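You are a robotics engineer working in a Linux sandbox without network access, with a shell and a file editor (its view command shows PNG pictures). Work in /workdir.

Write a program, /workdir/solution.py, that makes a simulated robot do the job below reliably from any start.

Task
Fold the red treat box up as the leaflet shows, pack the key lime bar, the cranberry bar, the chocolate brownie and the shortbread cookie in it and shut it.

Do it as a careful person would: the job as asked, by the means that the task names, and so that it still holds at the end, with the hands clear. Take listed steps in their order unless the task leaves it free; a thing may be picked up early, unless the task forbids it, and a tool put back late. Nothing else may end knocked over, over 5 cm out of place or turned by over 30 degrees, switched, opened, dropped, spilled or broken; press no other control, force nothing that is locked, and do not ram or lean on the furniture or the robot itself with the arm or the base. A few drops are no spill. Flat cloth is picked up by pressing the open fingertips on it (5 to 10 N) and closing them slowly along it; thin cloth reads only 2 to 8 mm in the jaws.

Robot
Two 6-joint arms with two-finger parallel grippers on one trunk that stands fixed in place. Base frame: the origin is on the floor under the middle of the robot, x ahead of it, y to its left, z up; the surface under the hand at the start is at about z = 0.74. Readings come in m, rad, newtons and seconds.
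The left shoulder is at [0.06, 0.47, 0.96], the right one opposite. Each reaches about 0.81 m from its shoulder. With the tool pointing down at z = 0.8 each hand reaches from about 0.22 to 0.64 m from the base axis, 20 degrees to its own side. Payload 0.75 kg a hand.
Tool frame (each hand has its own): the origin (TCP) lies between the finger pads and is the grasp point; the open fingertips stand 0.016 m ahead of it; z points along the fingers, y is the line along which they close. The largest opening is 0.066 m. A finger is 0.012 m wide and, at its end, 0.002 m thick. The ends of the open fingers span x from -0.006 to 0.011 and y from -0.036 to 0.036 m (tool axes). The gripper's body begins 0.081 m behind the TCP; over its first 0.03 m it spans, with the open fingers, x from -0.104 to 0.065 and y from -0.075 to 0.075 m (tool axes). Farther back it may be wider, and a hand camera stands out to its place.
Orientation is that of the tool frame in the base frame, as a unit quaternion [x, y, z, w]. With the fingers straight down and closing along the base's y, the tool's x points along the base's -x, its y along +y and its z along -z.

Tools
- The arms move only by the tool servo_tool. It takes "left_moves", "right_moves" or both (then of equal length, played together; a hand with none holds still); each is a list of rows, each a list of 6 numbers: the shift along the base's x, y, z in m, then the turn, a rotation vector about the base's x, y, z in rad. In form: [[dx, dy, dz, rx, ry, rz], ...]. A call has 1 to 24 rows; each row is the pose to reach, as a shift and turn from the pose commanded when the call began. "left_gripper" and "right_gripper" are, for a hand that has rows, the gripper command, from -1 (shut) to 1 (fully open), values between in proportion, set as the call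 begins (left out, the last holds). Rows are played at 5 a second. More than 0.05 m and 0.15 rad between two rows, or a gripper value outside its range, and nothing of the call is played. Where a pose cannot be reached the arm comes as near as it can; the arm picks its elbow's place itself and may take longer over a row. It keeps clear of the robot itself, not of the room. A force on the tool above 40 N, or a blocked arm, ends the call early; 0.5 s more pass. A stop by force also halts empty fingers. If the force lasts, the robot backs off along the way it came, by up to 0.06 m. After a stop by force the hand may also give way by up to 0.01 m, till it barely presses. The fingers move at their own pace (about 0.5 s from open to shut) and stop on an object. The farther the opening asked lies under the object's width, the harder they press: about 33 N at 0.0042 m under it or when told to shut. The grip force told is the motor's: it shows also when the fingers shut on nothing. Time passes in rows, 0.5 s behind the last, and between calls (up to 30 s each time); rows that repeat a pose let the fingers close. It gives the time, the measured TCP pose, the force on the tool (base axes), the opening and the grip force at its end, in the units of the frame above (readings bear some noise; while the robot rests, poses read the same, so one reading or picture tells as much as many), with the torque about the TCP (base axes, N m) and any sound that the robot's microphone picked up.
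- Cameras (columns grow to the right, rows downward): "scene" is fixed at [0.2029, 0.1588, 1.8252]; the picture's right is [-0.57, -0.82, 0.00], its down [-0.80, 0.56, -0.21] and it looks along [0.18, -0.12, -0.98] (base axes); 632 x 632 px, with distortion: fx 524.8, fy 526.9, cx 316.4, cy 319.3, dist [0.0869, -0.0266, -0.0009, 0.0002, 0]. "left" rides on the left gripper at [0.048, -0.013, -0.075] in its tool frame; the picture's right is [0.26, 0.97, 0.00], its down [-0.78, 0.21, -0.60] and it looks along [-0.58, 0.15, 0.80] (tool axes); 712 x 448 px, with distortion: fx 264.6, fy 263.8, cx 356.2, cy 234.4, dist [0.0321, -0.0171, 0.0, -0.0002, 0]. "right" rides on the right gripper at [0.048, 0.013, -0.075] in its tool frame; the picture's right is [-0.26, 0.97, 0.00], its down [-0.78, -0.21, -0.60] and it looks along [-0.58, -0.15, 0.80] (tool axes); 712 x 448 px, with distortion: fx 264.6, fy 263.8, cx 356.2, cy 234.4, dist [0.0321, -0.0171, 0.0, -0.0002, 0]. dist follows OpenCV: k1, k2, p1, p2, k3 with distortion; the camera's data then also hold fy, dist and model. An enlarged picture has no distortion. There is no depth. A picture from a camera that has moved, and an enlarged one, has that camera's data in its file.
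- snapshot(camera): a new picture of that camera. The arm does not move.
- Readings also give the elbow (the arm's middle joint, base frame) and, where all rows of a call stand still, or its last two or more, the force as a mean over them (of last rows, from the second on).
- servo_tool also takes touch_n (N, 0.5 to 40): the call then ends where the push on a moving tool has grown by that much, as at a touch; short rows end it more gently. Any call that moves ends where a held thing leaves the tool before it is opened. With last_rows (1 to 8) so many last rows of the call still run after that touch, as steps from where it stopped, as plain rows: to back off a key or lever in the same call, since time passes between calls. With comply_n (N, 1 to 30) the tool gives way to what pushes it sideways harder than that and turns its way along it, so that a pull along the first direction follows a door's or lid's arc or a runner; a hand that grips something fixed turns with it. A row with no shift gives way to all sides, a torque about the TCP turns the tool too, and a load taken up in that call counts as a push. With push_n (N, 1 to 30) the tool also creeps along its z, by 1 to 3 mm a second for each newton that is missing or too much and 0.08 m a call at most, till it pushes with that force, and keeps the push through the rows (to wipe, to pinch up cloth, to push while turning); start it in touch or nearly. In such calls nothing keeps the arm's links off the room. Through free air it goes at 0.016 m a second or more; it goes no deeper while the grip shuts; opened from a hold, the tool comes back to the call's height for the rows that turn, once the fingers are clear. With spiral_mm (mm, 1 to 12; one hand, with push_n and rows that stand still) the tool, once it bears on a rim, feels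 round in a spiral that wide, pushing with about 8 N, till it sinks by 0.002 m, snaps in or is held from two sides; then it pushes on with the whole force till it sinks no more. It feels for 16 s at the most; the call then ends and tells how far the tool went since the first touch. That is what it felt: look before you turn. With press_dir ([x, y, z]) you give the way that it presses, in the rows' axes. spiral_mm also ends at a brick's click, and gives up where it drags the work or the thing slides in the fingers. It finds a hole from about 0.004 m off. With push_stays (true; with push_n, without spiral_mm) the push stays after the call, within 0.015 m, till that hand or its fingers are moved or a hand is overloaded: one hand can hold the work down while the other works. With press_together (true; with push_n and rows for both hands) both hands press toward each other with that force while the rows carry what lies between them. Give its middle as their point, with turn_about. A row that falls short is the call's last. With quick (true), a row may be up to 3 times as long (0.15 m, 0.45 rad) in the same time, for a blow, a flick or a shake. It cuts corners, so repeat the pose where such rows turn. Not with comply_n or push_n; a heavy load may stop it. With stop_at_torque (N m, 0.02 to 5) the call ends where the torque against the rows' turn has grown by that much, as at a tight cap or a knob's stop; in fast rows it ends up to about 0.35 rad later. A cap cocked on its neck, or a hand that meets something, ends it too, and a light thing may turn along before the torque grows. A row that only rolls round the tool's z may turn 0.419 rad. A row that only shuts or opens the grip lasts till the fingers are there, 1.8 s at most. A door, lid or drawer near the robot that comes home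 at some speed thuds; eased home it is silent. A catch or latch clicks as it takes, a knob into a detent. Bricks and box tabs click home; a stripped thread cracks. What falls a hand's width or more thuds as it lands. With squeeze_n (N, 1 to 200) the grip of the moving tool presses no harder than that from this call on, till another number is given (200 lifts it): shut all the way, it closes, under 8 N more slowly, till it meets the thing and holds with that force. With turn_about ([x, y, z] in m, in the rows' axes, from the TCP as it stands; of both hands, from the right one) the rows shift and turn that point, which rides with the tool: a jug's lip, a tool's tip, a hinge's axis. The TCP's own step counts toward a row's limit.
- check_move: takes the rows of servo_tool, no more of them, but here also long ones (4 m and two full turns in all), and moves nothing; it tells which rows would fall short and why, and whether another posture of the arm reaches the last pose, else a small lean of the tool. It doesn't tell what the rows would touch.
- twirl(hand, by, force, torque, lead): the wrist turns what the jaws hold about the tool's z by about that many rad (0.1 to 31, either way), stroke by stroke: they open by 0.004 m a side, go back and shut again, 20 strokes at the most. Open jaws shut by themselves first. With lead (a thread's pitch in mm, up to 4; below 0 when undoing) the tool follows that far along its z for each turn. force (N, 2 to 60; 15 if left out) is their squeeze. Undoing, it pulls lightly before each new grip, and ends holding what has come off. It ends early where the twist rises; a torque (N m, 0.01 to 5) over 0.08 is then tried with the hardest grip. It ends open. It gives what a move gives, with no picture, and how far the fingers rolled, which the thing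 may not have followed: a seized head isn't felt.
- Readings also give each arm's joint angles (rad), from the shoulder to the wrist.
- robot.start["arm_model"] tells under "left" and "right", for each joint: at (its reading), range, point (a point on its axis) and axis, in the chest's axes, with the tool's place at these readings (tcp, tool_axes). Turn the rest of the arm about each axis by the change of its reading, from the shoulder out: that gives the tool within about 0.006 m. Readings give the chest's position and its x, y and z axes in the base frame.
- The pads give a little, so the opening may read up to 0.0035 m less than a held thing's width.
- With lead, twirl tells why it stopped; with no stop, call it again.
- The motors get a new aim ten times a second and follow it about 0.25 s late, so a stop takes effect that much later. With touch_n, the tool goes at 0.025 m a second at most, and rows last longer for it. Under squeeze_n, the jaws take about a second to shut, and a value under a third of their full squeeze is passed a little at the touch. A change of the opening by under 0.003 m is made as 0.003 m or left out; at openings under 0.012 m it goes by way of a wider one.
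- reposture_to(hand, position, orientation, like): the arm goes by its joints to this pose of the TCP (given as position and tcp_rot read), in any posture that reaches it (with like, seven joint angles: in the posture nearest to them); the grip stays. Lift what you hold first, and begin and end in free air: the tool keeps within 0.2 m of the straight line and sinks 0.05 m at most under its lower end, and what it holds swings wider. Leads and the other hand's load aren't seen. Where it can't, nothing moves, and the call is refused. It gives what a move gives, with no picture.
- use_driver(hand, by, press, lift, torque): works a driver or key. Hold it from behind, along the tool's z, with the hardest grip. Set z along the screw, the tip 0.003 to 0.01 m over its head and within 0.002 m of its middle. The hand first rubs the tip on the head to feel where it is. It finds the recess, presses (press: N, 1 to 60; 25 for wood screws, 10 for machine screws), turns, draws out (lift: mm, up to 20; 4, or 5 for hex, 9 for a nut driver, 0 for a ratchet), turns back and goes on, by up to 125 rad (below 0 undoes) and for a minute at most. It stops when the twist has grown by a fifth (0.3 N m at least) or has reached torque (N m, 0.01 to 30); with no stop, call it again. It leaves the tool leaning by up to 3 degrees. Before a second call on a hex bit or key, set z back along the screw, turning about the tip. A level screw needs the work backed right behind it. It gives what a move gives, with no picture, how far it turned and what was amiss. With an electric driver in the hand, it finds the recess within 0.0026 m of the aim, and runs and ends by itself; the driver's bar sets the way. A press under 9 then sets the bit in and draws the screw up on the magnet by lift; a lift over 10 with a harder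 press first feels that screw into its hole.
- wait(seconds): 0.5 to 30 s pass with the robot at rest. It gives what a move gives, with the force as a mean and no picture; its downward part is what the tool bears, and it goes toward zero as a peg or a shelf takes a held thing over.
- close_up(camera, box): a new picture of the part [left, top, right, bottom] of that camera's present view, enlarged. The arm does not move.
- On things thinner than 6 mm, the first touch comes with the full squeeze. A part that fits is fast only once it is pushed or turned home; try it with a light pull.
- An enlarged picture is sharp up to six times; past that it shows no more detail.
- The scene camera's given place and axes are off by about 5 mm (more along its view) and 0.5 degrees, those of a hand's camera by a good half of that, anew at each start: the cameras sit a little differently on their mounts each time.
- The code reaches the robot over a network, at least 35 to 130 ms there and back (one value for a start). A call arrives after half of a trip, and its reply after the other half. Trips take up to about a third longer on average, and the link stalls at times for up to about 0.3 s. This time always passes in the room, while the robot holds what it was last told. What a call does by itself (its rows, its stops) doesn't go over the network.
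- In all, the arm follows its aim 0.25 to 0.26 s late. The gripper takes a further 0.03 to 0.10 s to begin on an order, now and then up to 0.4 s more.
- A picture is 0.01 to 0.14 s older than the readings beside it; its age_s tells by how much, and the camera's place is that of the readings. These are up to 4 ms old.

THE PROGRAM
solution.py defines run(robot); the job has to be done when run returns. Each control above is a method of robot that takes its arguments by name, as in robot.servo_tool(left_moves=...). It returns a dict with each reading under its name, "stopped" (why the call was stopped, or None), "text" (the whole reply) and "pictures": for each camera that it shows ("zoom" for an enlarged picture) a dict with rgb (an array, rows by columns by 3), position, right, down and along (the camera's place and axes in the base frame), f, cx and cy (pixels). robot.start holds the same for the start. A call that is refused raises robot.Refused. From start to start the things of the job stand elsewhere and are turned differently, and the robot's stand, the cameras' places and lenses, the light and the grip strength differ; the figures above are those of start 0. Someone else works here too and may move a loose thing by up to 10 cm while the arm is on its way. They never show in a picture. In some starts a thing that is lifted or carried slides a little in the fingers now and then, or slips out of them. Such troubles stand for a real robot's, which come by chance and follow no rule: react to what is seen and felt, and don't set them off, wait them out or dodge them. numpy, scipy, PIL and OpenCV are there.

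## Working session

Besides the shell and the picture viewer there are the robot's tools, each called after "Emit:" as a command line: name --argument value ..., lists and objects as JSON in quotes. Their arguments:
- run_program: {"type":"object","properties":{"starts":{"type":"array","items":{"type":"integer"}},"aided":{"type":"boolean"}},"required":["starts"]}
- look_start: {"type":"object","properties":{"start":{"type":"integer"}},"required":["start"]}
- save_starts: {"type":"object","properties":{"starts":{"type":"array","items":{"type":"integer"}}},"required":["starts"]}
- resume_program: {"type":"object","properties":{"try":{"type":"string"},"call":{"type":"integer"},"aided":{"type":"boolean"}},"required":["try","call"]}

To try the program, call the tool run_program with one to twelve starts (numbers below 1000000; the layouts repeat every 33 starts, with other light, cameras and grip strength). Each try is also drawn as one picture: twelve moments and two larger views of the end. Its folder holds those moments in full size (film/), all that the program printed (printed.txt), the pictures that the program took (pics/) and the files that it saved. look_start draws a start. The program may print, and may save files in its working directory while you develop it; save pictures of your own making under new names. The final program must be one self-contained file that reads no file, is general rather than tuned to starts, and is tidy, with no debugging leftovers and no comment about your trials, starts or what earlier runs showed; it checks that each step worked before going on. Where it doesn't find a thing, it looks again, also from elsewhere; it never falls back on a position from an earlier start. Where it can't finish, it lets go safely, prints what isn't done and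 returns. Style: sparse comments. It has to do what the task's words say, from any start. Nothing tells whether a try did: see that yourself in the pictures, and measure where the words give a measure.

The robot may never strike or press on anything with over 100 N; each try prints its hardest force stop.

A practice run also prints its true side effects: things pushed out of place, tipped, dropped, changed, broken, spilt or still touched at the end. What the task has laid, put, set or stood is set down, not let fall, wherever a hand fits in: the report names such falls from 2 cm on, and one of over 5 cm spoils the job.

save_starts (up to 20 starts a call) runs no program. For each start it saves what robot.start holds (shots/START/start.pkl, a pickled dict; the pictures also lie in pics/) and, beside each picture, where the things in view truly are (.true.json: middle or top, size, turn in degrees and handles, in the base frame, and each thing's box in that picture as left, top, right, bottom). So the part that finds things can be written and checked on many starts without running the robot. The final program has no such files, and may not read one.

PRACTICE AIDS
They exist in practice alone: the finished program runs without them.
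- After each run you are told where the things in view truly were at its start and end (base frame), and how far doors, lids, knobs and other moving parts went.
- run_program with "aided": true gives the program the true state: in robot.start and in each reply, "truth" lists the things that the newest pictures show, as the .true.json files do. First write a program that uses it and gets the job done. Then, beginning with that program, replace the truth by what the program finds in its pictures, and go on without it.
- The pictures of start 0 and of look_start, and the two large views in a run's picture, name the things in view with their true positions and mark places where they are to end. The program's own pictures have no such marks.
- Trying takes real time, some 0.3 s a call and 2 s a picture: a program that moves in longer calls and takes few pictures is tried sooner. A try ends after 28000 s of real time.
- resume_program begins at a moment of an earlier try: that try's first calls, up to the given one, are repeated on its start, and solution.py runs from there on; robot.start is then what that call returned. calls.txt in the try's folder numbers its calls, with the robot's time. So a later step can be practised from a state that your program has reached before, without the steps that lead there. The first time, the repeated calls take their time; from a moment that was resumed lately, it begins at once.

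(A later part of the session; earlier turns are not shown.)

```bash
cd /workdir; cat lib/c_bench.py
```

```text
# ---------------------------------------------------------------- looking and basic moves

PLACE = Box([0.415, 0.085, TABLE], rot(UP * np.pi))
OTHER = {"left": "right", "right": "left"}
INWARD = {"left": 1, "right": -1}
MAP_X, MAP_Y = np.arange(0.2, 0.9, 0.005), np.arange(-0.6, 0.7, 0.005)


def leaning(arm, p, tilt, aside=0, roll=0):
    """Tool axes at p, tilted away from the shoulder and to the left, then rolled (degrees)."""
    out = unit((p - arm.shoulder) * [1, 1, 0])
    left = cross(UP, out)
    z = unit(out * np.tan(np.radians(tilt)) + left * np.tan(np.radians(aside)) - UP)
    return rot(-z * np.radians(roll)) @ frame(z, left)


def touching(p, axes, force=(0, 0, 0)):
    """The pose at which the lower corner of slanted fingertips is as high as p."""
    return Pose(p + UP * 0.0045 * abs(axes[2, 0]), axes, force)


class Bench:
    """Both arms, their cameras, and what is known of the box and the treats."""

    def __init__(self, robot):
        self.body = Body(robot)
        self.box, self.treats, self.packed, self.views = PLACE, {}, set(), []
        self.table = np.zeros((len(MAP_X), len(MAP_Y)), np.uint8)

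    def view(self, camera, part=None):
        """A new picture, with a hand's camera where it truly is."""
        view = View(self.body.look(camera, part))
        if camera in HANDS:
            arm = self.body[camera]
            view.p, view.R = arm.camera(arm.read)
        return view

    def chart(self, view):
        """Adds to the map of where the table is open from above."""
        colours, seen = top_view(view, TABLE, MAP_X, MAP_Y)
        wood = seen & (shares(colours, wood_colour(view))["wood"] > 0.5)
        self.table |= cv2.morphologyEx(wood.astype(np.uint8), cv2.MORPH_OPEN, np.ones((5, 5)))
        things = [corners[:, :2] for corners in self.box.slabs()] + [treat.outline(0.012) for treat in self.treats.values()]
        self.table |= painted(self.table.shape, [(xy - [MAP_X[0], MAP_Y[0]])[:, ::-1] / 0.005 for xy in things]) > 0

    def margins(self, points):
        """How far within the open table these places are; negative beyond it."""
        table = cv2.morphologyEx(self.table, cv2.MORPH_CLOSE, np.ones((7, 7)))
        depth = cv2.distanceTransform(table, cv2.DIST_L2, 3) - cv2.distanceTransform(1 - table, cv2.DIST_L2, 3)
        cells = np.clip(np.round((points[..., :2] - [MAP_X[0], MAP_Y[0]]) / 0.005), 0, np.array(table.shape) - 1).astype(int)
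        return depth[cells[..., 0], cells[..., 1]] * 0.005

    def rest(self, *hands):
        """Parks the hands beyond the box's ends, from where their cameras see all of it between the open fingers."""
        for hand in hands:
            arm = self.body[hand]
            q = arm.solve(Pose(PLACE.at(0, 315 * -INWARD[hand] + 130 * (hand == "right"), 210),
                               frame(-UP, PLACE.way(-INWARD[hand], 0))))
            if abs(q - arm.read).max() > 0.04:
                self.body.travel(hand, q)
            self.body.open(hand, 0.066)

    def stand_back(self):
        """Lets go of the box and brings both hands to rest."""
        for hand in HANDS:
            arm = self.body[hand]
            for _ in range(3):
                try:
                    if arm.actual().p[2] < TABLE + 0.06:
                        if 0.004 < arm.opening < 0.03:
                            self.body.open(hand, 0.04)
                        self.lift(hand)
                    self.rest(hand)
                    break
                except Trouble as trouble:
                    print(f"the {hand} hand is held up: {trouble}")

    def attempt(self, what, action, done, tries=4):
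        """Repeats an action till it is seen to have worked."""
        for count in range(tries):
            try:
                action(count)
            except Trouble as trouble:
                print(f"{what}: {trouble}")
            self.stand_back()
            if done():
                return
        raise Trouble(f"could not {what}")

    def survey(self):
        """Finds the flat box with the scene camera, before and after the arms have moved."""
        views = []
        for _ in range(2):
            whole = self.view("scene")
            corners = whole.project([[x, y, TABLE] for x in (0.2, 0.68) for y in (-0.32, 0.42)])
            part = np.clip([corners.min(0), corners.max(0)], 0, np.array(whole.rgb.shape[1::-1]) - 1).ravel()
            views += [whole, self.view("scene", part)]
            self.rest(*HANDS[::-1])
        self.box, share = find_box(views[::2], PLACE, range(-90, 90, 3))
        if share < 0.3:
            self.box, share = find_box([self.view(hand) for hand in HANDS], PLACE, range(-90, 90, 3))
            if share < 0.3:
                raise Trouble("the flat box was not found")
        self.box = fit_box(views[1::2], self.box, reaches=(16, 10, 6, 4, 3, 3))[0]
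        for view in views[::2]:
            self.chart(view)

    def calibrate(self, hand):
        """Finds the arm's errors from pictures of the flat box. Tells whether they agree."""
        arm, sightings, misfits, turn = self.body[hand], [], np.zeros(0), INWARD[hand]
        postures = [arm.aim]
        for along, height, tilt, aside, roll in (
                (60, 0.2, 0, 0, 0), (60, 0.12, 25, 20, -40), (20, 0.16, 15, -25, -85), (40, 0.1, 35, 0, -15),
                (0, 0.13, 20, 25, 45), (30, 0.17, 10, 0, 90), (60, 0.1, 0, -20, 30), (0, 0.2, 30, 0, 140),
                (-30, 0.09, 30, 0, 0)):
            target = self.box.at(0, 40 - turn * along)
            for extra in range(0, 30, 5):
                R = leaning(arm, target, tilt + extra, turn * aside, turn * roll)
                sight = R @ unit([-0.2, 0, 1])
                q = arm.solve(Pose(np.minimum(target + sight * height / sight[2], [0.46, 1, 2]), R))
                if q is not None and abs(q[4]) > 0.25:
                    postures.insert(-1, q)
                    break
        self.body.open(hand, 0.066)
        for q in postures:
            self.body.travel(hand, q)
            view = self.view(hand)
            information, count = fit_view(view, self.box, (36, 28, 20, 12, 6, 4, 3, 3)[min(len(sightings), 2):])
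            if count > 60:
                sightings.append((arm.read, view.p, view.R, np.linalg.inv(information)))
                misfits = arm.calibrate(sightings)
        return (misfits < 4).sum() >= 7

    def locate(self):
        """Finds the box anew in both hands' pictures."""
        self.views = [self.view(hand) for hand in HANDS]
        self.refit()
        nearby, doubt = self.box, mismatch(self.views, self.box)
        if doubt > 0.06:
            self.box = find_box(self.views, self.box, range(-48, 49, 4))[0]
            self.refit()
            if mismatch(self.views, self.box) > doubt - 0.01:
                self.box = nearby

    def refit(self):
        """Fits the box's place to the last pictures, and the angles of those creases that they show well."""
        bent = [name for name in NAMES if self.box.angles[name]]
        box, spread, _ = fit_box(self.views, self.box, bent, bend=8, reaches=(12, 8, 5, 3, 3))
        shown = {name: box.angles[name] for name, doubt in zip(bent, spread[3:])
                 if doubt < 1 and name.endswith(("side", "back"))}
        self.box = Box(box.p, box.R, self.box.angles | shown)

    def stands(self, name, angle, slack, low=0):
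        """Whether the last pictures show this crease within slack of the angle, or past it."""
        self.box.angles[name] = angle
        seen = gauge(self.views, self.box, name, low, angle + 15)
        if seen < angle - slack:
            self.box.angles[name] = seen
        self.refit()
        return seen >= angle - slack

    def tool(self, lean_x, lean_y, camera):
        """Tool axes with the fingers slanted along the box's x and y (degrees), the hand camera on that side."""
        fingers = self.box.way(*np.tan(np.radians([lean_x, lean_y])), -1)
        return frame(fingers, cross(fingers, self.box.way(*camera)))

    def approach(self, hand, pose, opening, height=0.05):
        """Brings the hand over the pose, with its fingers this far apart."""
        q = self.body[hand].solve(pose.shifted(UP * height))
        if q is None:
            raise Trouble(f"the {hand} hand cannot reach {np.round(pose.p, 3)}")
        self.body.open(hand, opening)
        self.body.travel(hand, q)

    def press(self, force, **poses):
        self.body.move(**{hand: [pose.shifted(UP * 0.008), (pose, 0.004), pose.pressing(-UP * force)]
                          for hand, pose in poses.items()})

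    def lift(self, *hands, height=0.07):
        """Eases off where the hands are, and raises them."""
        spots = {hand: Pose(self.body[hand].actual().p, self.body[hand].goal().R) for hand in hands}
        try:
            self.body.move(**{hand: [here, (here.shifted(UP * 0.008), 0.004), here.shifted(UP * height)]
                              for hand, here in spots.items()})
        except Slip:
            self.body.move(**{hand: [here.shifted(UP * height)] for hand, here in spots.items()})
```

```bash
cd /workdir; cat lib/d_fold.py
```

```text
# ---------------------------------------------------------------- folding

# How a flap is folded: by which hand and with its camera on which side; where along the crease (mm) and with what
# slant it is prised and laid over; where the other hand pins the box; the angle to go to, and the one that stays.
Flap = namedtuple("Flap", "hand camera prise_at prise_lean span fold_at fold_lean pin_at over stays")
FLAPS = {"far side": Flap("left", (0, -1), -64, (0, 8), 0.059, -30, (15, 35), 50, 150, 90),
         "near side": Flap("left", (0, -1), -10, (0, 8), 0.059, -25, (-15, 42), 50, 153, 90),
         "far wing": Flap("right", (0, 1), 235, (0, -12), 0.057, 240, (15, -32), 152, 160, 90),
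         "near wing": Flap("right", (0, 1), 235, (0, -8), 0.057, 240, (-15, -42), 152, 160, 90),
         "flap": Flap("right", (1, 0), 0, (0, 0), 0.057, 0, (0, -25), 145, 116, 66)}
PRISED = 11


class Crease:
    """A crease of a panel that lies on the table, at one place along it."""

    def __init__(self, box, name, along, width=None):
        _, way, distance, outline = PANELS[name]
        self.name, self.out, self.width = name, box.R @ way, width or (outline @ way[:2]).max() - distance
        self.torque = 1.4 * np.ptp(outline @ abs(cross(way, UP))[:2])
        self.origin = box.p + self.out * distance + box.R @ abs(cross(way, UP)) * along / 1000 + UP * CARD

    def at(self, out, up):
        return self.origin + self.out * out + UP * up

    def turn(self, degrees):
        return rot(cross(self.out, UP) * np.radians(degrees))


def bulge(axes, outward, way, rise):
    """How far the finger on the outward side stands out that way from its tip, up to this height over it."""
    back, sense = np.linspace(0, 0.05, 26)[:, None], np.sign(axes[:, 1] @ outward)
    corners = np.vstack([([x, y * sense, 0] + back * [wider, thicker * sense, -1]) @ axes.T
                         for x, wider in ((-0.0045, -0.39), (0.0045, 0.21)) for y, thicker in ((0, 0.07), (0.002, 0.41))])
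    return (corners[corners[:, 2] < rise] @ way).max()


def on_inner_wall(front, top, inner, down):
    """Box y and z (mm) of the inner wall's face, this far down from its crease, and the way into that face."""
    a, b, c = np.cumsum([front, top, inner])
    return (np.array([-81.5 - 48.1 * cos(a) - 6.8 * cos(b) - down * cos(c) - 2 * sin(c),
                      1.5 + 48.1 * sin(a) + 6.8 * sin(b) + down * sin(c) - 2 * cos(c)]), np.array([sin(c), cos(c)]))


class Folding(Bench):
    """The moves that fold the box. Creases spring back, so each is bent well past the angle that is to stay."""

    def drag_box(self):
        """Slides the box to its place under both hands' fingertips."""
        box = self.box
        spots = {"left": touching(box.at(0, -25 if box.angles["front"] else -105, 2),
                                  self.tool(-15, 25 if box.angles["front"] else 15, (0, -1))),
                 "right": touching(box.at(0, 150, 2), self.tool(-15, -25, (0, 1)))}
        if box.angles["back"]:
            del spots["right"]
        for hand, pose in spots.items():
            self.approach(hand, pose, 0, 0.07)
        self.press(9, **spots)
        turn, rows = rotvec(PLACE.R @ box.R.T), {}
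        count = 2 + int((np.linalg.norm(PLACE.p - box.p) + 0.15 * np.linalg.norm(turn)) / 0.007)
        for hand, pose in spots.items():
            points = [box.p + (PLACE.p - box.p) * part + rot(turn * part) @ (pose.p - box.p)
                      for part in np.linspace(0, 1, count + 1)]
            rows[hand] = [Pose(b, pose.R, unit(b - a + UP * 1e-5) * 3.5 - UP * 9) for a, b in zip(points, points[1:])]
        self.body.move(**rows)
        self.box = PLACE.folded(box.angles)
        self.lift(*spots)

    def pin(self, hand, y, lean=40):
        """Pins the box to the table with shut fingers."""
        pose = touching(self.box.at(0, y, 1.5), self.tool(0, INWARD[hand] * lean, (0, -INWARD[hand])))
        self.approach(hand, pose, 0, 0.07)
        self.press(22, **{hand: pose})

    def pin_front(self, force):
        pose = Pose(self.box.at(0, -75, 52), self.tool(0, 45, (1, 0)))
        self.approach("left", pose, 0)
        self.press(force, left=pose)
        return pose

    def prise(self, hand, crease, axes, span, tilt, squeeze):
        """Gives a flat flap a first set: one fingertip pins the card behind the crease, the other squeezes the
        flap's edge, and the hand tilts about the first. Tells whether the edge came along."""
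        arm = self.body[hand]

        def astride(inner, degrees, opening, force=(0, 0, 0)):
            turn = crease.turn(degrees)
            return Pose(inner + turn @ crease.out * opening / 2, turn @ axes, force)

        start = astride(crease.at(crease.width - span, -0.0005), -2.5, span + 0.007)
        self.approach(hand, start, span + 0.007)
        self.press(21, **{hand: start})
        self.body.grip(hand, span - 0.014, 12, 4)
        inner = arm.actual().p - crease.out * arm.opening / 2
        inner[2] = TABLE + 0.002
        force = -crease.out * 3 - UP * 22
        self.body.move(**{hand: [(astride(inner, a, arm.opening - 0.002, force), 0.006) for a in (-1, 0.5, 2)]})
        # The joints' friction takes a part of the weight, and only a firmly pinned card bears a firm squeeze.
        force -= UP * np.clip(29 - arm.felt[2], 0, 12)
        self.body.move(**{hand: [arm.goal().pressing(force)]})
        self.body.grip(hand, span - 0.018, squeeze, 3)
        opening = arm.opening
        self.body.move(**{hand: [(astride(inner, a, opening - 0.002, force), 0.006) for a in np.linspace(2, tilt, 4)[1:]]})
        self.body.wait(2)
        held = arm.opening > span - 0.016
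        self.body.move(**{hand: [(astride(inner, a, opening - 0.001, -UP * 18), 0.008) for a in (tilt, tilt * 0.7, tilt * 0.4)]})
        self.body.open(hand, span + 0.007)
        self.lift(hand)
        return held

    def hook(self, hand, crease, axes, gap):
        """Sets one open finger under a raised flap's edge. Gives the hand's pose for each angle of the flap."""
        upright = np.degrees(np.arctan2(-axes[2, 2], -axes[:, 2] @ crease.out))
        outer = axes[:, 1] * np.sign(axes[:, 1] @ crease.out) * 0.033

        def pose(angle, pull=0, squeeze=0, depth=0.009):
            radial, onward = crease.turn(angle) @ crease.out, crease.turn(angle) @ UP
            edge = crease.at(0, -CARD / 2) + radial * crease.width - onward * CARD / 2
            tip = edge - crease.turn(max(angle, upright)) @ crease.out * depth
            return touching(tip - outer, axes, onward * pull - radial * squeeze)

        start = pose(gap).shifted(crease.out * 0.011)
        self.approach(hand, start, 0.066, 0.07)
        self.body.move(**{hand: [start.shifted(UP * 0.015), (start, 0.005), (pose(gap, 0, 3), 0.004)]})
        return pose

    def overfold(self, hand, crease, axes, angle):
        """Lays a prised flap over to this angle, keeps it there till the crease has set, and lets it back."""
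        arm, pose = self.body[hand], self.hook(hand, crease, axes, PRISED)
        force = pull = crease.torque / (crease.width - 0.005)
        self.body.move(**{hand: [(pose(a, pull * min(a / 40, 1), np.interp(a, [40, 80], [4, 0])), 0.008)
                                 for a in np.linspace(18, angle - 6, 18)]})
        while force < 19:
            lag = (pose(angle).p - arm.actual().p) @ crease.turn(angle) @ UP + 0.0015
            if lag < 0.001:
                break
            force += min(lag * 700, 4)
            self.body.move(**{hand: [pose(angle - 3, force)]})
        self.body.wait(7)
        self.body.move(**{hand: [(pose(a, pull * max(a - 95, 0) / 70), 0.012)
                                 for a in np.linspace(angle, angle / 2, 8)[1:]]})
        self.lift(hand)

    def fold_ear(self, hand, side, end, now, angle):
        """Comes down astride an ear and sweeps it in, pushing low down so that its side wall stays upright."""
        axes, opening = self.tool(0, -end * 40, (0, end)), 0.044
        outward = self.box.way(side, 0)

        def spot(degrees):
            return self.box.at(side * (87 - 42 * sin(degrees)), end * (78 + 42 * cos(degrees)), 14)

        def pose(degrees, push=0):
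            onward = self.box.way(-side * cos(degrees), -end * sin(degrees))
            tip = spot(degrees) - onward * (bulge(axes, outward, onward, 0.031) + CARD / 2)
            return Pose(tip - outward * opening / 2, axes, onward * push)

        starts = (Pose(spot(a), axes) for a in np.arange(now - 5, 25, 6))
        start = next((s for s in starts if self.body[hand].solve(s.shifted(outward * 0.003)) is not None), pose(30))
        self.approach(hand, start, opening, 0.07)
        first = np.clip(now, -10, 40)
        sweep = np.linspace(first, angle, 2 + int((angle - first) / 12))
        self.body.move(**{hand: [start.shifted(UP * 0.035), (start, 0.01), *[(pose(a, 1.5), 0.009) for a in sweep]]})
        self.body.wait(6)
        self.body.move(**{hand: [(pose(a), 0.012) for a in np.linspace(angle, 55, 8)[1:]]})
        self.lift(hand)

    def square_sides(self):
        """Nudges each side wall in till its ears rest on the floor; raised ears would prop the front wall's top."""
        def pose(side, x, push=0):
            return Pose(self.box.at(side * (x - 22), -15, 38), self.tool(0, 35, (0, -1)), self.box.way(-side * push, 0))

        for side in SIDES:
            self.approach("left", pose(side, 113), 0.044, 0.04)
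            self.body.move(left=[pose(side, 113), (pose(side, 88, 4), 0.005)])
            self.body.wait(2)
            self.body.move(left=[(pose(side, 108), 0.007), pose(side, 108).shifted(UP * 0.04)])

    def astride_front(self, spot, finger, lean, opening=66, force=(0, 0)):
        """The left hand's pose with its outer (-1) or its inner (1) fingertip at this box y and z."""
        y, z = np.array(spot) - finger * opening / 2 * np.array([cos(lean), sin(lean)])
        return Pose(self.box.at(0, y, z), self.tool(0, lean, (1, 0)), self.box.way(0, *force))

    def raise_front(self):
        """Stands the front wall up against the ears, and creases its top strip down over them. The fingertip
        draws the inner wall taut as it pushes; otherwise the inner wall's crease would give instead."""
        def pushing(front, top, down, push):
            spot, into = on_inner_wall(front, top, 14, down)
            return self.astride_front(spot, -1, 30, force=into * push), 0.008

        pose = self.hook("left", Crease(self.box, "front", 0, 0.0998), self.tool(0, 30, (1, 0)), 5)
        self.body.move(left=[(pose(a, np.interp(a, [0, 20, 90], [0, 2.5, 3]), np.interp(a, [20, 50], [2, 0]),
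                                   np.interp(a, [10, 40], [0.009, 0.014])), 0.012) for a in np.linspace(9, 90, 17)])
        self.body.move(left=[pushing(82, 8, 25, 2), pushing(82, 8, 10, 2), pushing(84, 8, 12, 3)])
        self.body.move(left=[pushing(91, top, down, push) for top, down, push in ((12, 14, 6), (32, 17, 8), (52, 20, 9))])
        self.body.move(left=[pushing(91, top, down, 9) for top, down in ((72, 23), (88, 25), (100, 26))])
        self.body.wait(5)
        self.body.move(left=[pushing(front, top, 26, 0) for front, top in ((88, 80), (75, 62), (55, 48), (45, 40))])
        self.lift("left", height=0.04)

    def roll_front(self):
        """One finger rolls the inner wall down over the ears while the other backs the front wall, till they pinch."""
        def pushing(front, top, inner, down, push):
            spot, into = on_inner_wall(front, top, inner, down)
            return self.astride_front(spot, 1, 5, force=into * push)

        if self.box.angles["inner"] < 45:
            opening, way = 66, [pushing(*step) for step in ((42, 50, 5, 28, 0), (65, 62, 5, 30, 2), (85, 70, 8, 32, 4),
                                                            (91, 90, 10, 34, 6), (91, 94, 25, 37, 6), (91, 94, 38, 39, 6))]
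        else:
            # An inner wall that has been rolled before lies on the ears till the front wall is upright.
            opening, way = 45, [self.astride_front((y, z), -1, lean, 45, (push, 0)) for y, z, lean, push in (
                (-135, 22, 45, 0), (-108, 30, 45, 1), (-96, 38, 42, 2), (-83, 41, 40, 3), (-83, 32, 22, 3), (-83, 17, 5, 3))]
        self.approach("left", way[0], opening / 1000, 0.04)
        self.body.move(left=[way[0], *[(pose, 0.008) for pose in way[1:]]])
        self.box.angles |= {"front": 51, "top": 55, "inner": 65}
        for inner in (38, 50, 62):
            spot, into = on_inner_wall(90, 94, inner, 39)
            opening = spot[0] + 83
            rows = self.body.trace("left", [(self.astride_front(spot, 1, 5, opening, (0, into[1] * 5)), 0.006)])
            self.body.play({"left": rows}, {"left": opening / 1000}, slips=True)
        rows = self.body.trace("left", [(self.astride_front((-83, 13), -1, 5, 9), 0.002)])
        self.body.play({"left": rows}, {"left": 0}, slips=True, squeeze_n=200)
        self.body.wait(2)

    def seat_tabs(self):
        """Rocks the pinching hand, so that its inner finger draws the inner wall down till the tabs click."""
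        for lean in (0, -5, -10, -14, 0, 12, 20, 10, 0, -6, -12, -17, 5, 22, 5, -8, -18):
            rows = self.body.trace("left", [(self.astride_front((-83, 13), -1, lean, 9, (0, -4)), 0.002)])
            self.body.play({"left": rows}, slips=True)
            if self.body.clicks >= 2 and lean < -10:
                break
        self.body.move(left=[self.body["left"].goal().pressing((0, 0, 0))])
        self.body.open("left", 0.066)
        self.lift("left", height=0.09)

    def lift_lid(self):
        """Takes the lid by a wing and lifts it, so that the back wall's crease sets."""
        def pose(degrees, pull=0):
            spot = self.box.at(76, 81.5 + 135 * cos(degrees) - 22 * sin(degrees), 135 * sin(degrees) + 22 * cos(degrees))
            return Pose(spot, self.tool(-5, np.interp(degrees, [0, 60], [-18, -2]), (0, -1)),
                        self.box.way(0, -sin(degrees), cos(degrees)) * pull)

        self.approach("right", pose(0), 0.03, 0.06)
        self.body.move(right=[(pose(0), 0.012)])
        self.body.grip("right", 0, 10)
        self.body.move(right=[(pose(a, 2), 0.012) for a in np.linspace(5, 58, 11)])
        self.body.wait(3)
        self.body.move(right=[(pose(a), 0.015) for a in np.linspace(52, 32, 5)])
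        self.body.open("right", 0.03)
        self.lift("right", height=0.09)
        self.rest("right")

    def behind_lid(self, back, lid, push=0, forward=0):
        """The pose of the right fingertips on the lid's outside."""
        both, out = back + lid, np.interp(back, [60, 85], [135, 100])
        spot = self.box.at(0, 81.5 + 48 * cos(back) + out * cos(both) + 2 * sin(both),
                           1.5 + 48 * sin(back) + out * sin(both) - 2 * cos(both))
        into, axes = self.box.way(0, -sin(both), cos(both)), self.tool(0, -52, (0, 1))
        return Pose(spot - into * 0.0045 * abs(axes[:, 0] @ into), axes, into * push + self.box.way(0, -forward))

    def push_back_up(self, angle):
        """Pushes the back wall up to this angle from behind the lid."""
        now = min(self.box.angles["back"], 50)
        start = self.behind_lid(now - 10, 0)
        self.approach("right", start.shifted(self.box.way(0, 0.05)), 0, 0.06)
        self.body.move(right=[start.shifted(self.box.way(0, 0.05)), start,
                              *[(self.behind_lid(a, 5, 1.5), 0.018) for a in np.linspace(now - 3, angle, 11)]])

    def raise_back(self):
        self.push_back_up(93)
        self.body.wait(5)
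        self.body.move(right=[*[(self.behind_lid(a, 0), 0.025) for a in np.linspace(85, 40, 6)],
                              self.behind_lid(40, 0).shifted(self.box.way(0, 0.06))])

    def on_flap(self, gape, flap, push=0, close=0, lean=None):
        """The left hand's pose astride the lid's front corner, one fingertip on the flap and one on the lid, with
        the lid this far from shut; push is toward the hinge."""
        along, shut = np.array([cos(gape), -sin(gape)]), np.array([-sin(gape), -cos(gape)])
        spot = [81, 49.5] - along * (153.2 + 19 * cos(flap) + 2 * sin(flap)) + shut * (19 * sin(flap) - 2 * cos(flap))
        return self.astride_front(spot, -1, lean or 55 - gape, 25, along * push + shut * close)

    def swing_lid(self):
        """Brings the lid forward, while the other hand pins the front wall."""
        pin = self.pin_front(14)
        self.push_back_up(91)
        self.body.move(right=[(self.behind_lid(91, a, 2.5, 1), 0.014) for a in (18, 30, 42, 54)])
        self.body.move(left=[pin, pin.shifted(self.box.way(0, -0.04, 0.035))])

    def tuck_flap(self):
        """One hand backs the box while the other bends the flap in and lowers it behind the front wall."""
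        first = self.on_flap(37, 65, lean=45)
        self.body.move({"left": 0.025}, left=[
            first.shifted(self.box.way(0, -0.045, 0.025)), first.shifted(self.box.way(0, -0.006, 0.012)),
            (first, 0.005), (self.on_flap(33, 70, 1, 1.2, 45), 0.005)])
        stop = Pose(self.box.at(0, 84.5, 41), self.body["right"].goal().R)
        self.body.move(right=[self.behind_lid(88, 35), stop.shifted(self.box.way(0, 0.023, 0.05)),
                              stop.shifted(self.box.way(0, 0.015)), (stop.shifted(self.box.way(0, 0.003)), 0.004)])
        self.body.move(left=[(self.on_flap(32, 70, 1, 1.2), 0.005)])
        steps = np.repeat([(31, 80, 4), (28, 92, 6), (24, 102, 8), (20, 106, 8), (16, 106, 8), (13, 106, 8),
                           (10, 106, 8), (10, 106, 8), (10, 100, 4), (10, 96, 0), (10, 90, 0)], 2, 0)
        self.body.move(left=[(self.on_flap(gape, flap, push, 0.8), 0.1) for gape, flap, push in steps],
                       right=[(stop.pressing(self.box.way(0, -push * cos(gape))), 0.1) for gape, _, push in steps])
        self.body.move(left=[(self.astride_front((-57, 74), 1, lean, 25, (0, -1.5)), 0.008) for lean in (40, 0)])
        self.press_lid()
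        self.body.move(right=[stop.shifted(self.box.way(0, 0.03, 0.01))])
        self.lift("left")
        self.body.move(right=[stop.shifted(self.box.way(0, 0.08, 0.08))])

    def press_lid(self):
        """Presses the lid flush: one fingertip is on it, and the other lands on the front wall."""
        for force in (3, 6, 9, 13):
            self.body.move(left=[(self.astride_front((-77, 51), -1, 0, 25, (0, -force)), 0.005)])
            if self.box.local(self.body["left"].actual().p)[2] < 52.5:
                break
        self.body.wait(5)
```

```bash
cd /workdir; cat lib/e_pack.py lib/f_job.py
```

```text
# ---------------------------------------------------------------- handling the treats

BITE, SQUEEZE = 0.0045, 4
# The room that the hands need around the box while they fold it (mm).
ROOM = [(s * x, y) for x, y in ((60, -230), (170, -140), (170, 290), (60, 370)) for s in (1, -1)]
LOOKOUTS = [(0.26, 0.4, 0.98), (0.42, 0.38, 0.95), (0.3, 0.2, 1.0), (0.44, 0.22, 0.98)]
# The outermost corners of the hand, from its fingertips.
HAND = np.array([[-0.114, 0.023, -0.108], [-0.114, -0.023, -0.108], [0, 0.076, -0.087], [0, -0.076, -0.087],
                 [0.06, 0, -0.088]])


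def heading(v):
    return np.arctan2(v[1], v[0])


def depth_in(hull, point):
    return cv2.pointPolygonTest(hull, (float(point[0]), float(point[1])), True)


class Packing(Bench):
    """Finding, moving and packing the treats."""

    def nearer_hand(self, p):
        return "left" if p[1] > -0.03 else "right"

    def search(self, names):
        """Finds these treats, from one lookout after another."""
        best, views = dict.fromkeys(names, (0.12, None)), []
        first = self.nearer_hand(self.treats[names[0]].p) if names[0] in self.treats else "left"
        for pair in (LOOKOUTS[:2], LOOKOUTS[2:]):
            for hand in (first, OTHER[first]):
                for spot in pair:
                    if min(score for score, _ in best.values()) < 0.4:
                        p = np.array(spot) * [1, INWARD[hand], 1]
                        self.approach(hand, Pose(p, leaning(self.body[hand], p, 0)), 0.066, 0)
                        views.append(self.view(hand))
                        for name in names:
                            treat, score = find_treat(views[-1], name, self.box)
                            best[name] = max(best[name], (score, treat), key=lambda pair: pair[0])
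                self.rest(hand)
        for name, (score, treat) in best.items():
            if treat is None:
                treat, score = find_treat(self.view("scene"), name, self.box)
                if score < 0.12:
                    raise Trouble(f"the {name} was not found")
            self.treats[name] = treat
        for view in views:
            self.chart(view)

    def grasp(self, treat, turn, lean, cant):
        """The pose that takes the treat across, turned and slanted along it and across it (degrees)."""
        along, across = rot(UP * (treat.yaw + np.radians(turn))).T[:2]
        R = frame(along * np.tan(np.radians(lean)) + across * np.tan(np.radians(cant)) - UP, across)
        return touching(treat.p + UP * (BITE + 0.02 * abs(sin(cant)) - 0.002 * abs(sin(lean))) + R[:, 2] * [0.005, 0.005, 0], R)

    def path(self, start, goal):
        """The places that a treat is carried through: low, but clear of the other treats and of the box."""
        points, cloud = np.linspace(start, goal, 4 + int(np.linalg.norm(goal - start) / 0.025)), self.box.cloud()
        gaps = np.linalg.norm(points[:, None, :2] - cloud[:, :2], axis=2)
        points[:, 2] = np.maximum((cloud[:, 2] + 0.014 - np.maximum(gaps - 0.055, 0) * 1.5).max(1), TABLE + 0.026)
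        return np.vstack([points, goal])

    def route(self, treat, grasp, path, turn):
        """The hand's poses along the path, turning the treat by this much on the way."""
        turns = [rot(UP * turn * part) for part in np.append(np.linspace(0, 1, len(path) - 1), 1)]
        return [Pose(p + R @ (grasp.p - treat.p), R @ grasp.R) for p, R in zip(path, turns)]

    def plan(self, hand, treat, goal, way, leans, cants=(0,)):
        """The best way to take the treat and bring it to the goal with its length along way: the grasp's angles and
        the turn. None if there is none."""
        arm, path, options = self.body[hand], self.path(treat.p, goal), []
        cloud = self.box.cloud()
        obstacles = np.vstack([cloud[cloud[:, 2] > TABLE + 0.01, :2], arm.shoulder[:2], *[
            other.outline(wider) for other in self.treats.values() if other is not treat for wider in (0, -0.01)]])
        margin = unit((treat.p - arm.shoulder) * [1, 1, 0]) * 0.01
        step = 30 if treat.round else 90 if treat.length == treat.width else 180
        for angles in product(range(0, 360, step), leans, cants):
            pose = self.grasp(treat, *angles)
            q = arm.solve(pose)
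            if (q is None or q[1] > arm.range[1, 1] - 0.08 or (pose.p + HAND @ pose.R.T)[:, 2].min() < TABLE + 0.03
                    or any(arm.solve(pose.shifted(by)) is None for by in (UP * 0.08, margin))):
                continue
            short = (heading(way) - treat.yaw - np.radians(angles[0]) + np.pi) % (2 * np.pi) - np.pi
            for turn in (short, short - np.copysign(2 * np.pi, short)):
                poses = [pose.shifted(UP * 0.08), pose, *self.route(treat, pose, path, turn)]
                # What stands at the back of the table leans away.
                corners = np.vstack([pose.p + HAND @ pose.R.T for pose in poses])
                corners[:, 0] = np.maximum(corners[:, 0] - 0.5 * (corners[:, 2] - TABLE), 0.36)
                fingers = [pose.p + pose.R @ [x, y, 0] for x in (-0.005, 0.005) for y in (-0.036, 0.036)]
                gap = min(np.linalg.norm(obstacles - finger[:2], axis=1).min() for finger in fingers)
                risk = max(0.02 - self.margins(corners).min(), 0) + max(0.012 - gap, 0) * 5
                options.append((abs(angles[1]) / 10 + abs(angles[2]) / 4 + abs(turn) * 0.3 + risk * 100, angles, turn, poses))
        for _, angles, turn, poses in sorted(options, key=lambda option: option[0]):
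            try:
                rows = self.body.trace(hand, poses[1:], (arm.solve(poses[0]), np.zeros(3)))
            except Trouble:
                continue
            if rows[-1][0][1] < arm.range[1, 1] - 0.13:
                return angles, turn
        return None

    def move_treat(self, hand, name, goal, way, angles, turn):
        """Takes a treat as planned, once a close look shows it there, and sets it down at the goal."""
        arm, treat = self.body[hand], self.treats[name]
        grasp = self.grasp(treat, *angles)
        self.approach(hand, grasp, 0.066, 0.08)
        period = np.pi / 2 if treat.length == treat.width else np.pi
        for slack, height in ((0.03, 0.024), (0.008, 0)):
            seen, score = find_treat(self.view(hand), name, self.box, treat.p, z=treat.p[2])
            if score < 0.15:
                del self.treats[name]
                raise Trouble(f"the {name} is no longer there")
            twist = 0 if treat.round else (seen.yaw - treat.yaw + period / 2) % period - period / 2
            moved = np.linalg.norm(seen.p - treat.p) > slack or abs(twist) > slack * 20
            seen.yaw, turn = treat.yaw + twist, turn - twist
            treat = self.treats[name] = seen
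            if moved:
                raise Trouble(f"the {name} has been moved")
            grasp = self.grasp(treat, *angles)
            self.body.move(**{hand: [(grasp.shifted(UP * 0.024), 0.02), (grasp.shifted(UP * height), 0.006)]})
        poses = self.route(treat, grasp, self.path(treat.p, goal), turn)
        rows = self.body.trace(hand, [(poses[0], 0.012), *poses[1:-1], (poses[-1].shifted(UP * 0.012), 0.015), (poses[-1], 0.004)])
        self.body.grip(hand, 0, SQUEEZE, 12)
        del self.treats[name]
        try:
            if not treat.width - 0.012 < arm.opening < treat.width + 0.007:
                raise Trouble(f"the {name} is not in the fingers")
            self.body.play({hand: rows})
        except Trouble:
            self.put_back(hand, [grasp, *poses[:-1]])
            raise
        self.treats[name] = Treat(name, goal, heading(way))
        self.body.open(hand, treat.width + 0.009)
        self.body.move(**{hand: [(poses[-1].shifted(UP * 0.024), 0.008),
                                 *[pose.shifted(UP * 0.02) for pose in poses[-2::-1] if pose.p[2] > TABLE + 0.045]]})

    def put_back(self, hand, poses):
        """After a mishap: takes what may still be in the fingers back along its way, and raises the hand."""
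        arm = self.body[hand]
        self.body.grip(hand, 0, SQUEEZE, 8)
        if arm.opening > 0.025:
            reached = np.argmin([np.linalg.norm(pose.p - arm.actual().p) for pose in poses])
            self.body.move(**{hand: [*poses[reached:0:-1], (poses[0], 0.005)]})
        self.body.open(hand, 0.064)
        here = arm.actual()
        self.body.move(**{hand: [here.shifted(UP * np.clip(TABLE + 0.09 - here.p[2], 0.03, 0.08))]})

    def room(self):
        """The part of the table that the box and the hands will need."""
        between = Box((self.box.p + PLACE.p) / 2, rot(rotvec(PLACE.R @ self.box.R.T) / 2) @ self.box.R, self.box.angles)
        points = np.vstack([[PLACE.at(*corner) for corner in ROOM], *self.box.slabs(), *between.slabs()])
        return cv2.convexHull(points[:, :2].astype(np.float32))

    def free_spot(self, hand, name, room):
        """A place on the table within the hand's easy reach, clear of the room and of the other treats."""
        spots = np.array([(x, y, TABLE) for x in MAP_X[::2] if 0.32 < x < 0.6 for y in MAP_Y[::2]])
        spots = spots[abs(np.linalg.norm((spots - self.body[hand].shoulder)[:, :2], axis=1) - 0.41) < 0.14]
        clear = np.min([self.margins(spots) - 0.04, [-depth_in(room, p) - 0.036 for p in spots],
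                        *[np.linalg.norm(spots - other.p, axis=1) - 0.08
                          for other in self.treats.values() if other.name != name]], 0)
        return spots[np.argmax(np.minimum(clear, 0.012) - 0.03 * np.linalg.norm(spots - self.treats[name].p, axis=1))]

    def park(self, name, room):
        """Moves a treat to a free place from where it is easily taken."""
        if name not in self.treats:
            self.search([name])
        treat = self.treats[name]
        hand = self.nearer_hand(treat.p)
        goal = self.free_spot(hand, name, room)
        way = goal - self.body[hand].shoulder
        plan = self.plan(hand, treat, goal, way, (0, 10, 20, 30, 40, 45), (0, 10, -10))
        if plan is None:
            self.draw_nearer(hand, self.treats.pop(name))
        else:
            self.move_treat(hand, name, goal, way, *plan)

    def draw_nearer(self, hand, treat):
        """Draws a treat that lies too far to be gripped toward the arm, under a light fingertip."""
        arm = self.body[hand]
        inward = unit((arm.shoulder - treat.p) * [1, 1, 0])
        distance = np.linalg.norm((treat.p - arm.shoulder)[:2])
        if distance < 0.55:
            raise Trouble(f"the {treat.name} cannot be gripped")
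        start, end = (touching(treat.p + inward * by + UP * TALL,
                               leaning(arm, treat.p, np.interp(distance - by, [0.56, 0.72], [8, 48]))) for by in (0.008, 0.12))
        self.approach(hand, start, 0, 0.025)
        self.press(3, **{hand: start})
        self.body.move(**{hand: [(end.pressing(inward - UP * 3), 0.006)]})
        self.lift(hand)

    def stow(self, name):
        """Puts a treat in its place in the box; one that lies awkwardly is first brought nearer."""
        if name not in self.treats:
            self.search([name])
        treat = self.treats[name]
        hand = self.nearer_hand(treat.p)
        goal, way = self.box.at(*TREATS[name][3], CARD * 1000), self.box.way(0, INWARD[hand])
        plan = self.plan(hand, treat, goal, way, (0, 8, 15, 22))
        if plan is None:
            corners = np.vstack(self.box.slabs())[:, :2].astype(np.float32)
            self.park(name, cv2.convexHull(np.vstack([corners + [[0, 0.03]], corners]).astype(np.float32)))
        else:
            self.move_treat(hand, name, goal, way, *plan)
            self.packed.add(name)

    def look_inside(self):
        """Sees from above whether the packed treats lie in the box, and forgets those that do not."""
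        unseen = set(self.packed)
        for y, lean in ((-45, 12), (-20, 5), (-70, 28)):
            if unseen:
                self.approach("left", Pose(self.box.at(0, y, 130), self.tool(0, lean, (0, -1))), 0.066, 0)
                view = self.view("left")
            for name in sorted(unseen):
                treat, score = find_treat(view, name, self.box, self.box.p, 0.075, TABLE + CARD)
                if score > 0.1 and np.all(abs(self.box.local(treat.p)[:2]) < [70, 62]):
                    self.treats[name] = treat
                    unseen.remove(name)
        for name in unseen:
            self.packed.remove(name)
            del self.treats[name]
        self.rest("left")


# ---------------------------------------------------------------- the job

class Job(Folding, Packing):
    """The steps of the job, each repeated till it is seen or felt to have worked."""

    def get_ready(self):
        for _ in range(3):
            self.survey()
            if all(self.calibrate(hand) for hand in HANDS):
                break
        else:
            raise Trouble("the arms could not be calibrated")
        # From here on, places are reckoned from the arms rather than from the scene camera.
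        common = (self.body["left"].shift + self.body["right"].shift) * [0.5, 0.5, 0]
        for arm in self.body.arms.values():
            arm.shift = arm.shift - common
        self.box.p -= common
        self.stand_back()
        self.locate()
        self.search(list(TREATS))
        self.make_room()

    def in_place(self, shift, turn):
        return np.linalg.norm(self.box.p - PLACE.p) < shift and abs(self.box.yaw - PLACE.yaw) < turn

    def make_room(self, slack=0.012):
        """Moves the treats out of the way, and the box to where both hands can work on it."""
        def in_the_way(name):
            room = self.room()
            return name not in self.treats or any(depth_in(room, point) > 0 for point in self.treats[name].outline())

        for name in TREATS:
            if name not in self.packed and in_the_way(name):
                self.attempt(f"move the {name} aside", lambda _: self.park(name, self.room()),
                             lambda: not in_the_way(name), 5)
        if not self.in_place(slack, slack * 4):
            self.attempt("slide the box into place", lambda _: self.drag_box(),
                         lambda: self.locate() or self.in_place(0.015, 0.07))

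    def step(self, what, action, done, tries=4):
        """A step on the box, which is brought back first if it has been shifted far."""
        def act(count):
            if (count or not self.in_place(0.019, 0.12)) and self.box.angles["lid"] < 20:
                self.make_room(0.012 if count < 2 else 0.007)
            action(count)

        self.attempt(what, act, lambda: self.locate() or done(), tries)

    def prise_up(self, name, hand, along, axes, span, tilt, width=None):
        def action(count):
            held = self.prise(hand, Crease(self.box, name, along, width), self.tool(*axes), span, tilt, (15, 17, 13)[count % 3])
            self.box.angles[name] = PRISED * held

        self.box.angles[name] = 0
        self.step(f"prise up the {name}", action, lambda: self.box.angles[name], 8)

    def fold_flaps(self, *names):
        def prise(name, flap):
            self.prise_up(name, flap.hand, flap.prise_at, (*flap.prise_lean, flap.camera), flap.span, 24)

        def fold(name, flap):
            if self.box.angles[name] < PRISED / 2:
                prise(name, flap)
            self.pin(OTHER[flap.hand], flap.pin_at)
            self.overfold(flap.hand, Crease(self.box, name, flap.fold_at), self.tool(*flap.fold_lean, flap.camera), flap.over)
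            self.box.angles |= {name: flap.stays} | {ear: -20 for ear in NAMES if PANELS[ear][0] == name}

        for name in names:
            prise(name, FLAPS[name])
        for name in names:
            self.step(f"fold the {name} up", lambda _: fold(name, FLAPS[name]),
                      lambda: self.stands(name, FLAPS[name].stays, 20))

    def fold_sides(self):
        self.fold_flaps("far side", "near side")

    def ear_angle(self, name):
        """An ear that is folded in shows only by its cut edges."""
        angle, clarity = gauge_ear(self.views, self.box, name)
        self.box.angles[name] = angle if clarity > 0.9 else gauge(self.views, self.box.folded({name: 0}), name, -60, 30) or 1
        return self.box.angles[name]

    def fold_ears(self):
        for hand, end, pin_at, over, least in (("left", -1, 50, 143, 70), ("right", 1, -108, 158, 85)):
            ears = {f"{SIDES[side]} {'front' if end < 0 else 'back'} ear": side for side in (-1, 1)}

            def action(count):
                self.pin(OTHER[hand], pin_at)
                for name, side in ears.items():
                    if self.box.angles[name] < least:
                        self.fold_ear(hand, side, end, self.box.angles[name], over + count * 2)
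                        self.box.angles[name] = over * 0.6

            for name in ears:
                self.ear_angle(name)
            self.step("fold the ears in", action, lambda: min([self.ear_angle(name) for name in ears]) >= least)

    def fold_front(self):
        def stand_up(count):
            if count or not self.box.angles["inner"]:
                self.prise_up("inner", "left", 0, (8, 0, (1, 0)), 0.048, 30, 0.0449)
            self.pin("right", 62, 42)
            self.square_sides()
            self.raise_front()
            self.box.angles |= {"front": 45, "top": 55, "inner": 15}

        def lock(_):
            self.pin("right", 62, 42)
            self.roll_front()
            self.seat_tabs()
            if self.body.clicks:
                self.box.angles |= {name: 90 for name in NAMES if "front" in name} | {"top": 82, "inner": 98}

        self.step("stand the front wall up", stand_up, lambda: self.stands("front", 45, 22))
        self.body.clicks = 0
        self.step("lock the front wall's tabs", lock, lambda: self.body.clicks and self.stands("front", 90, 15))

    def fold_lid(self):
        self.fold_flaps("far wing", "near wing")
        self.fold_flaps("flap")

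    def fold_back(self):
        def action(_):
            self.pin_front(18)
            if self.box.angles["back"] < 20:
                self.lift_lid()
                self.box.angles["back"] = 28
            self.raise_back()
            self.box.angles["back"] = 48

        self.step("stand the back wall up", action, lambda: self.stands("back", 48, 9))

    def pack(self):
        for _ in range(3):
            for name in TREATS:
                if name not in self.packed:
                    self.attempt(f"pack the {name}", lambda _: self.stow(name),
                                 lambda: self.locate() or name in self.packed, 8)
            self.look_inside()
            if len(self.packed) == len(TREATS):
                return
        raise Trouble("not all the treats are seen in the box")

    def shut(self):
        def action(_):
            self.swing_lid()
            self.tuck_flap()
            self.box.angles |= {"back": 90, "lid": 90, "flap": 90}

        self.step("shut the lid", action, lambda: self.stands("lid", 90, 7))


def run(robot):
    job = Job(robot)
    steps = [("make ready", job.get_ready), ("fold the sides", job.fold_sides), ("fold the ears", job.fold_ears),
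             ("fold the front wall", job.fold_front), ("fold the lid's wings and flap", job.fold_lid),
             ("fold the back wall", job.fold_back), ("pack the treats", job.pack), ("shut the box", job.shut)]
    for i, (_, step) in enumerate(steps):
        try:
            step()
        except Trouble as trouble:
            job.stand_back()
            print(f"Stopped: {trouble}. Not done: {', '.join(what for what, _ in steps[i:])}.")
            return
    print("The box is folded, packed and shut.")
```

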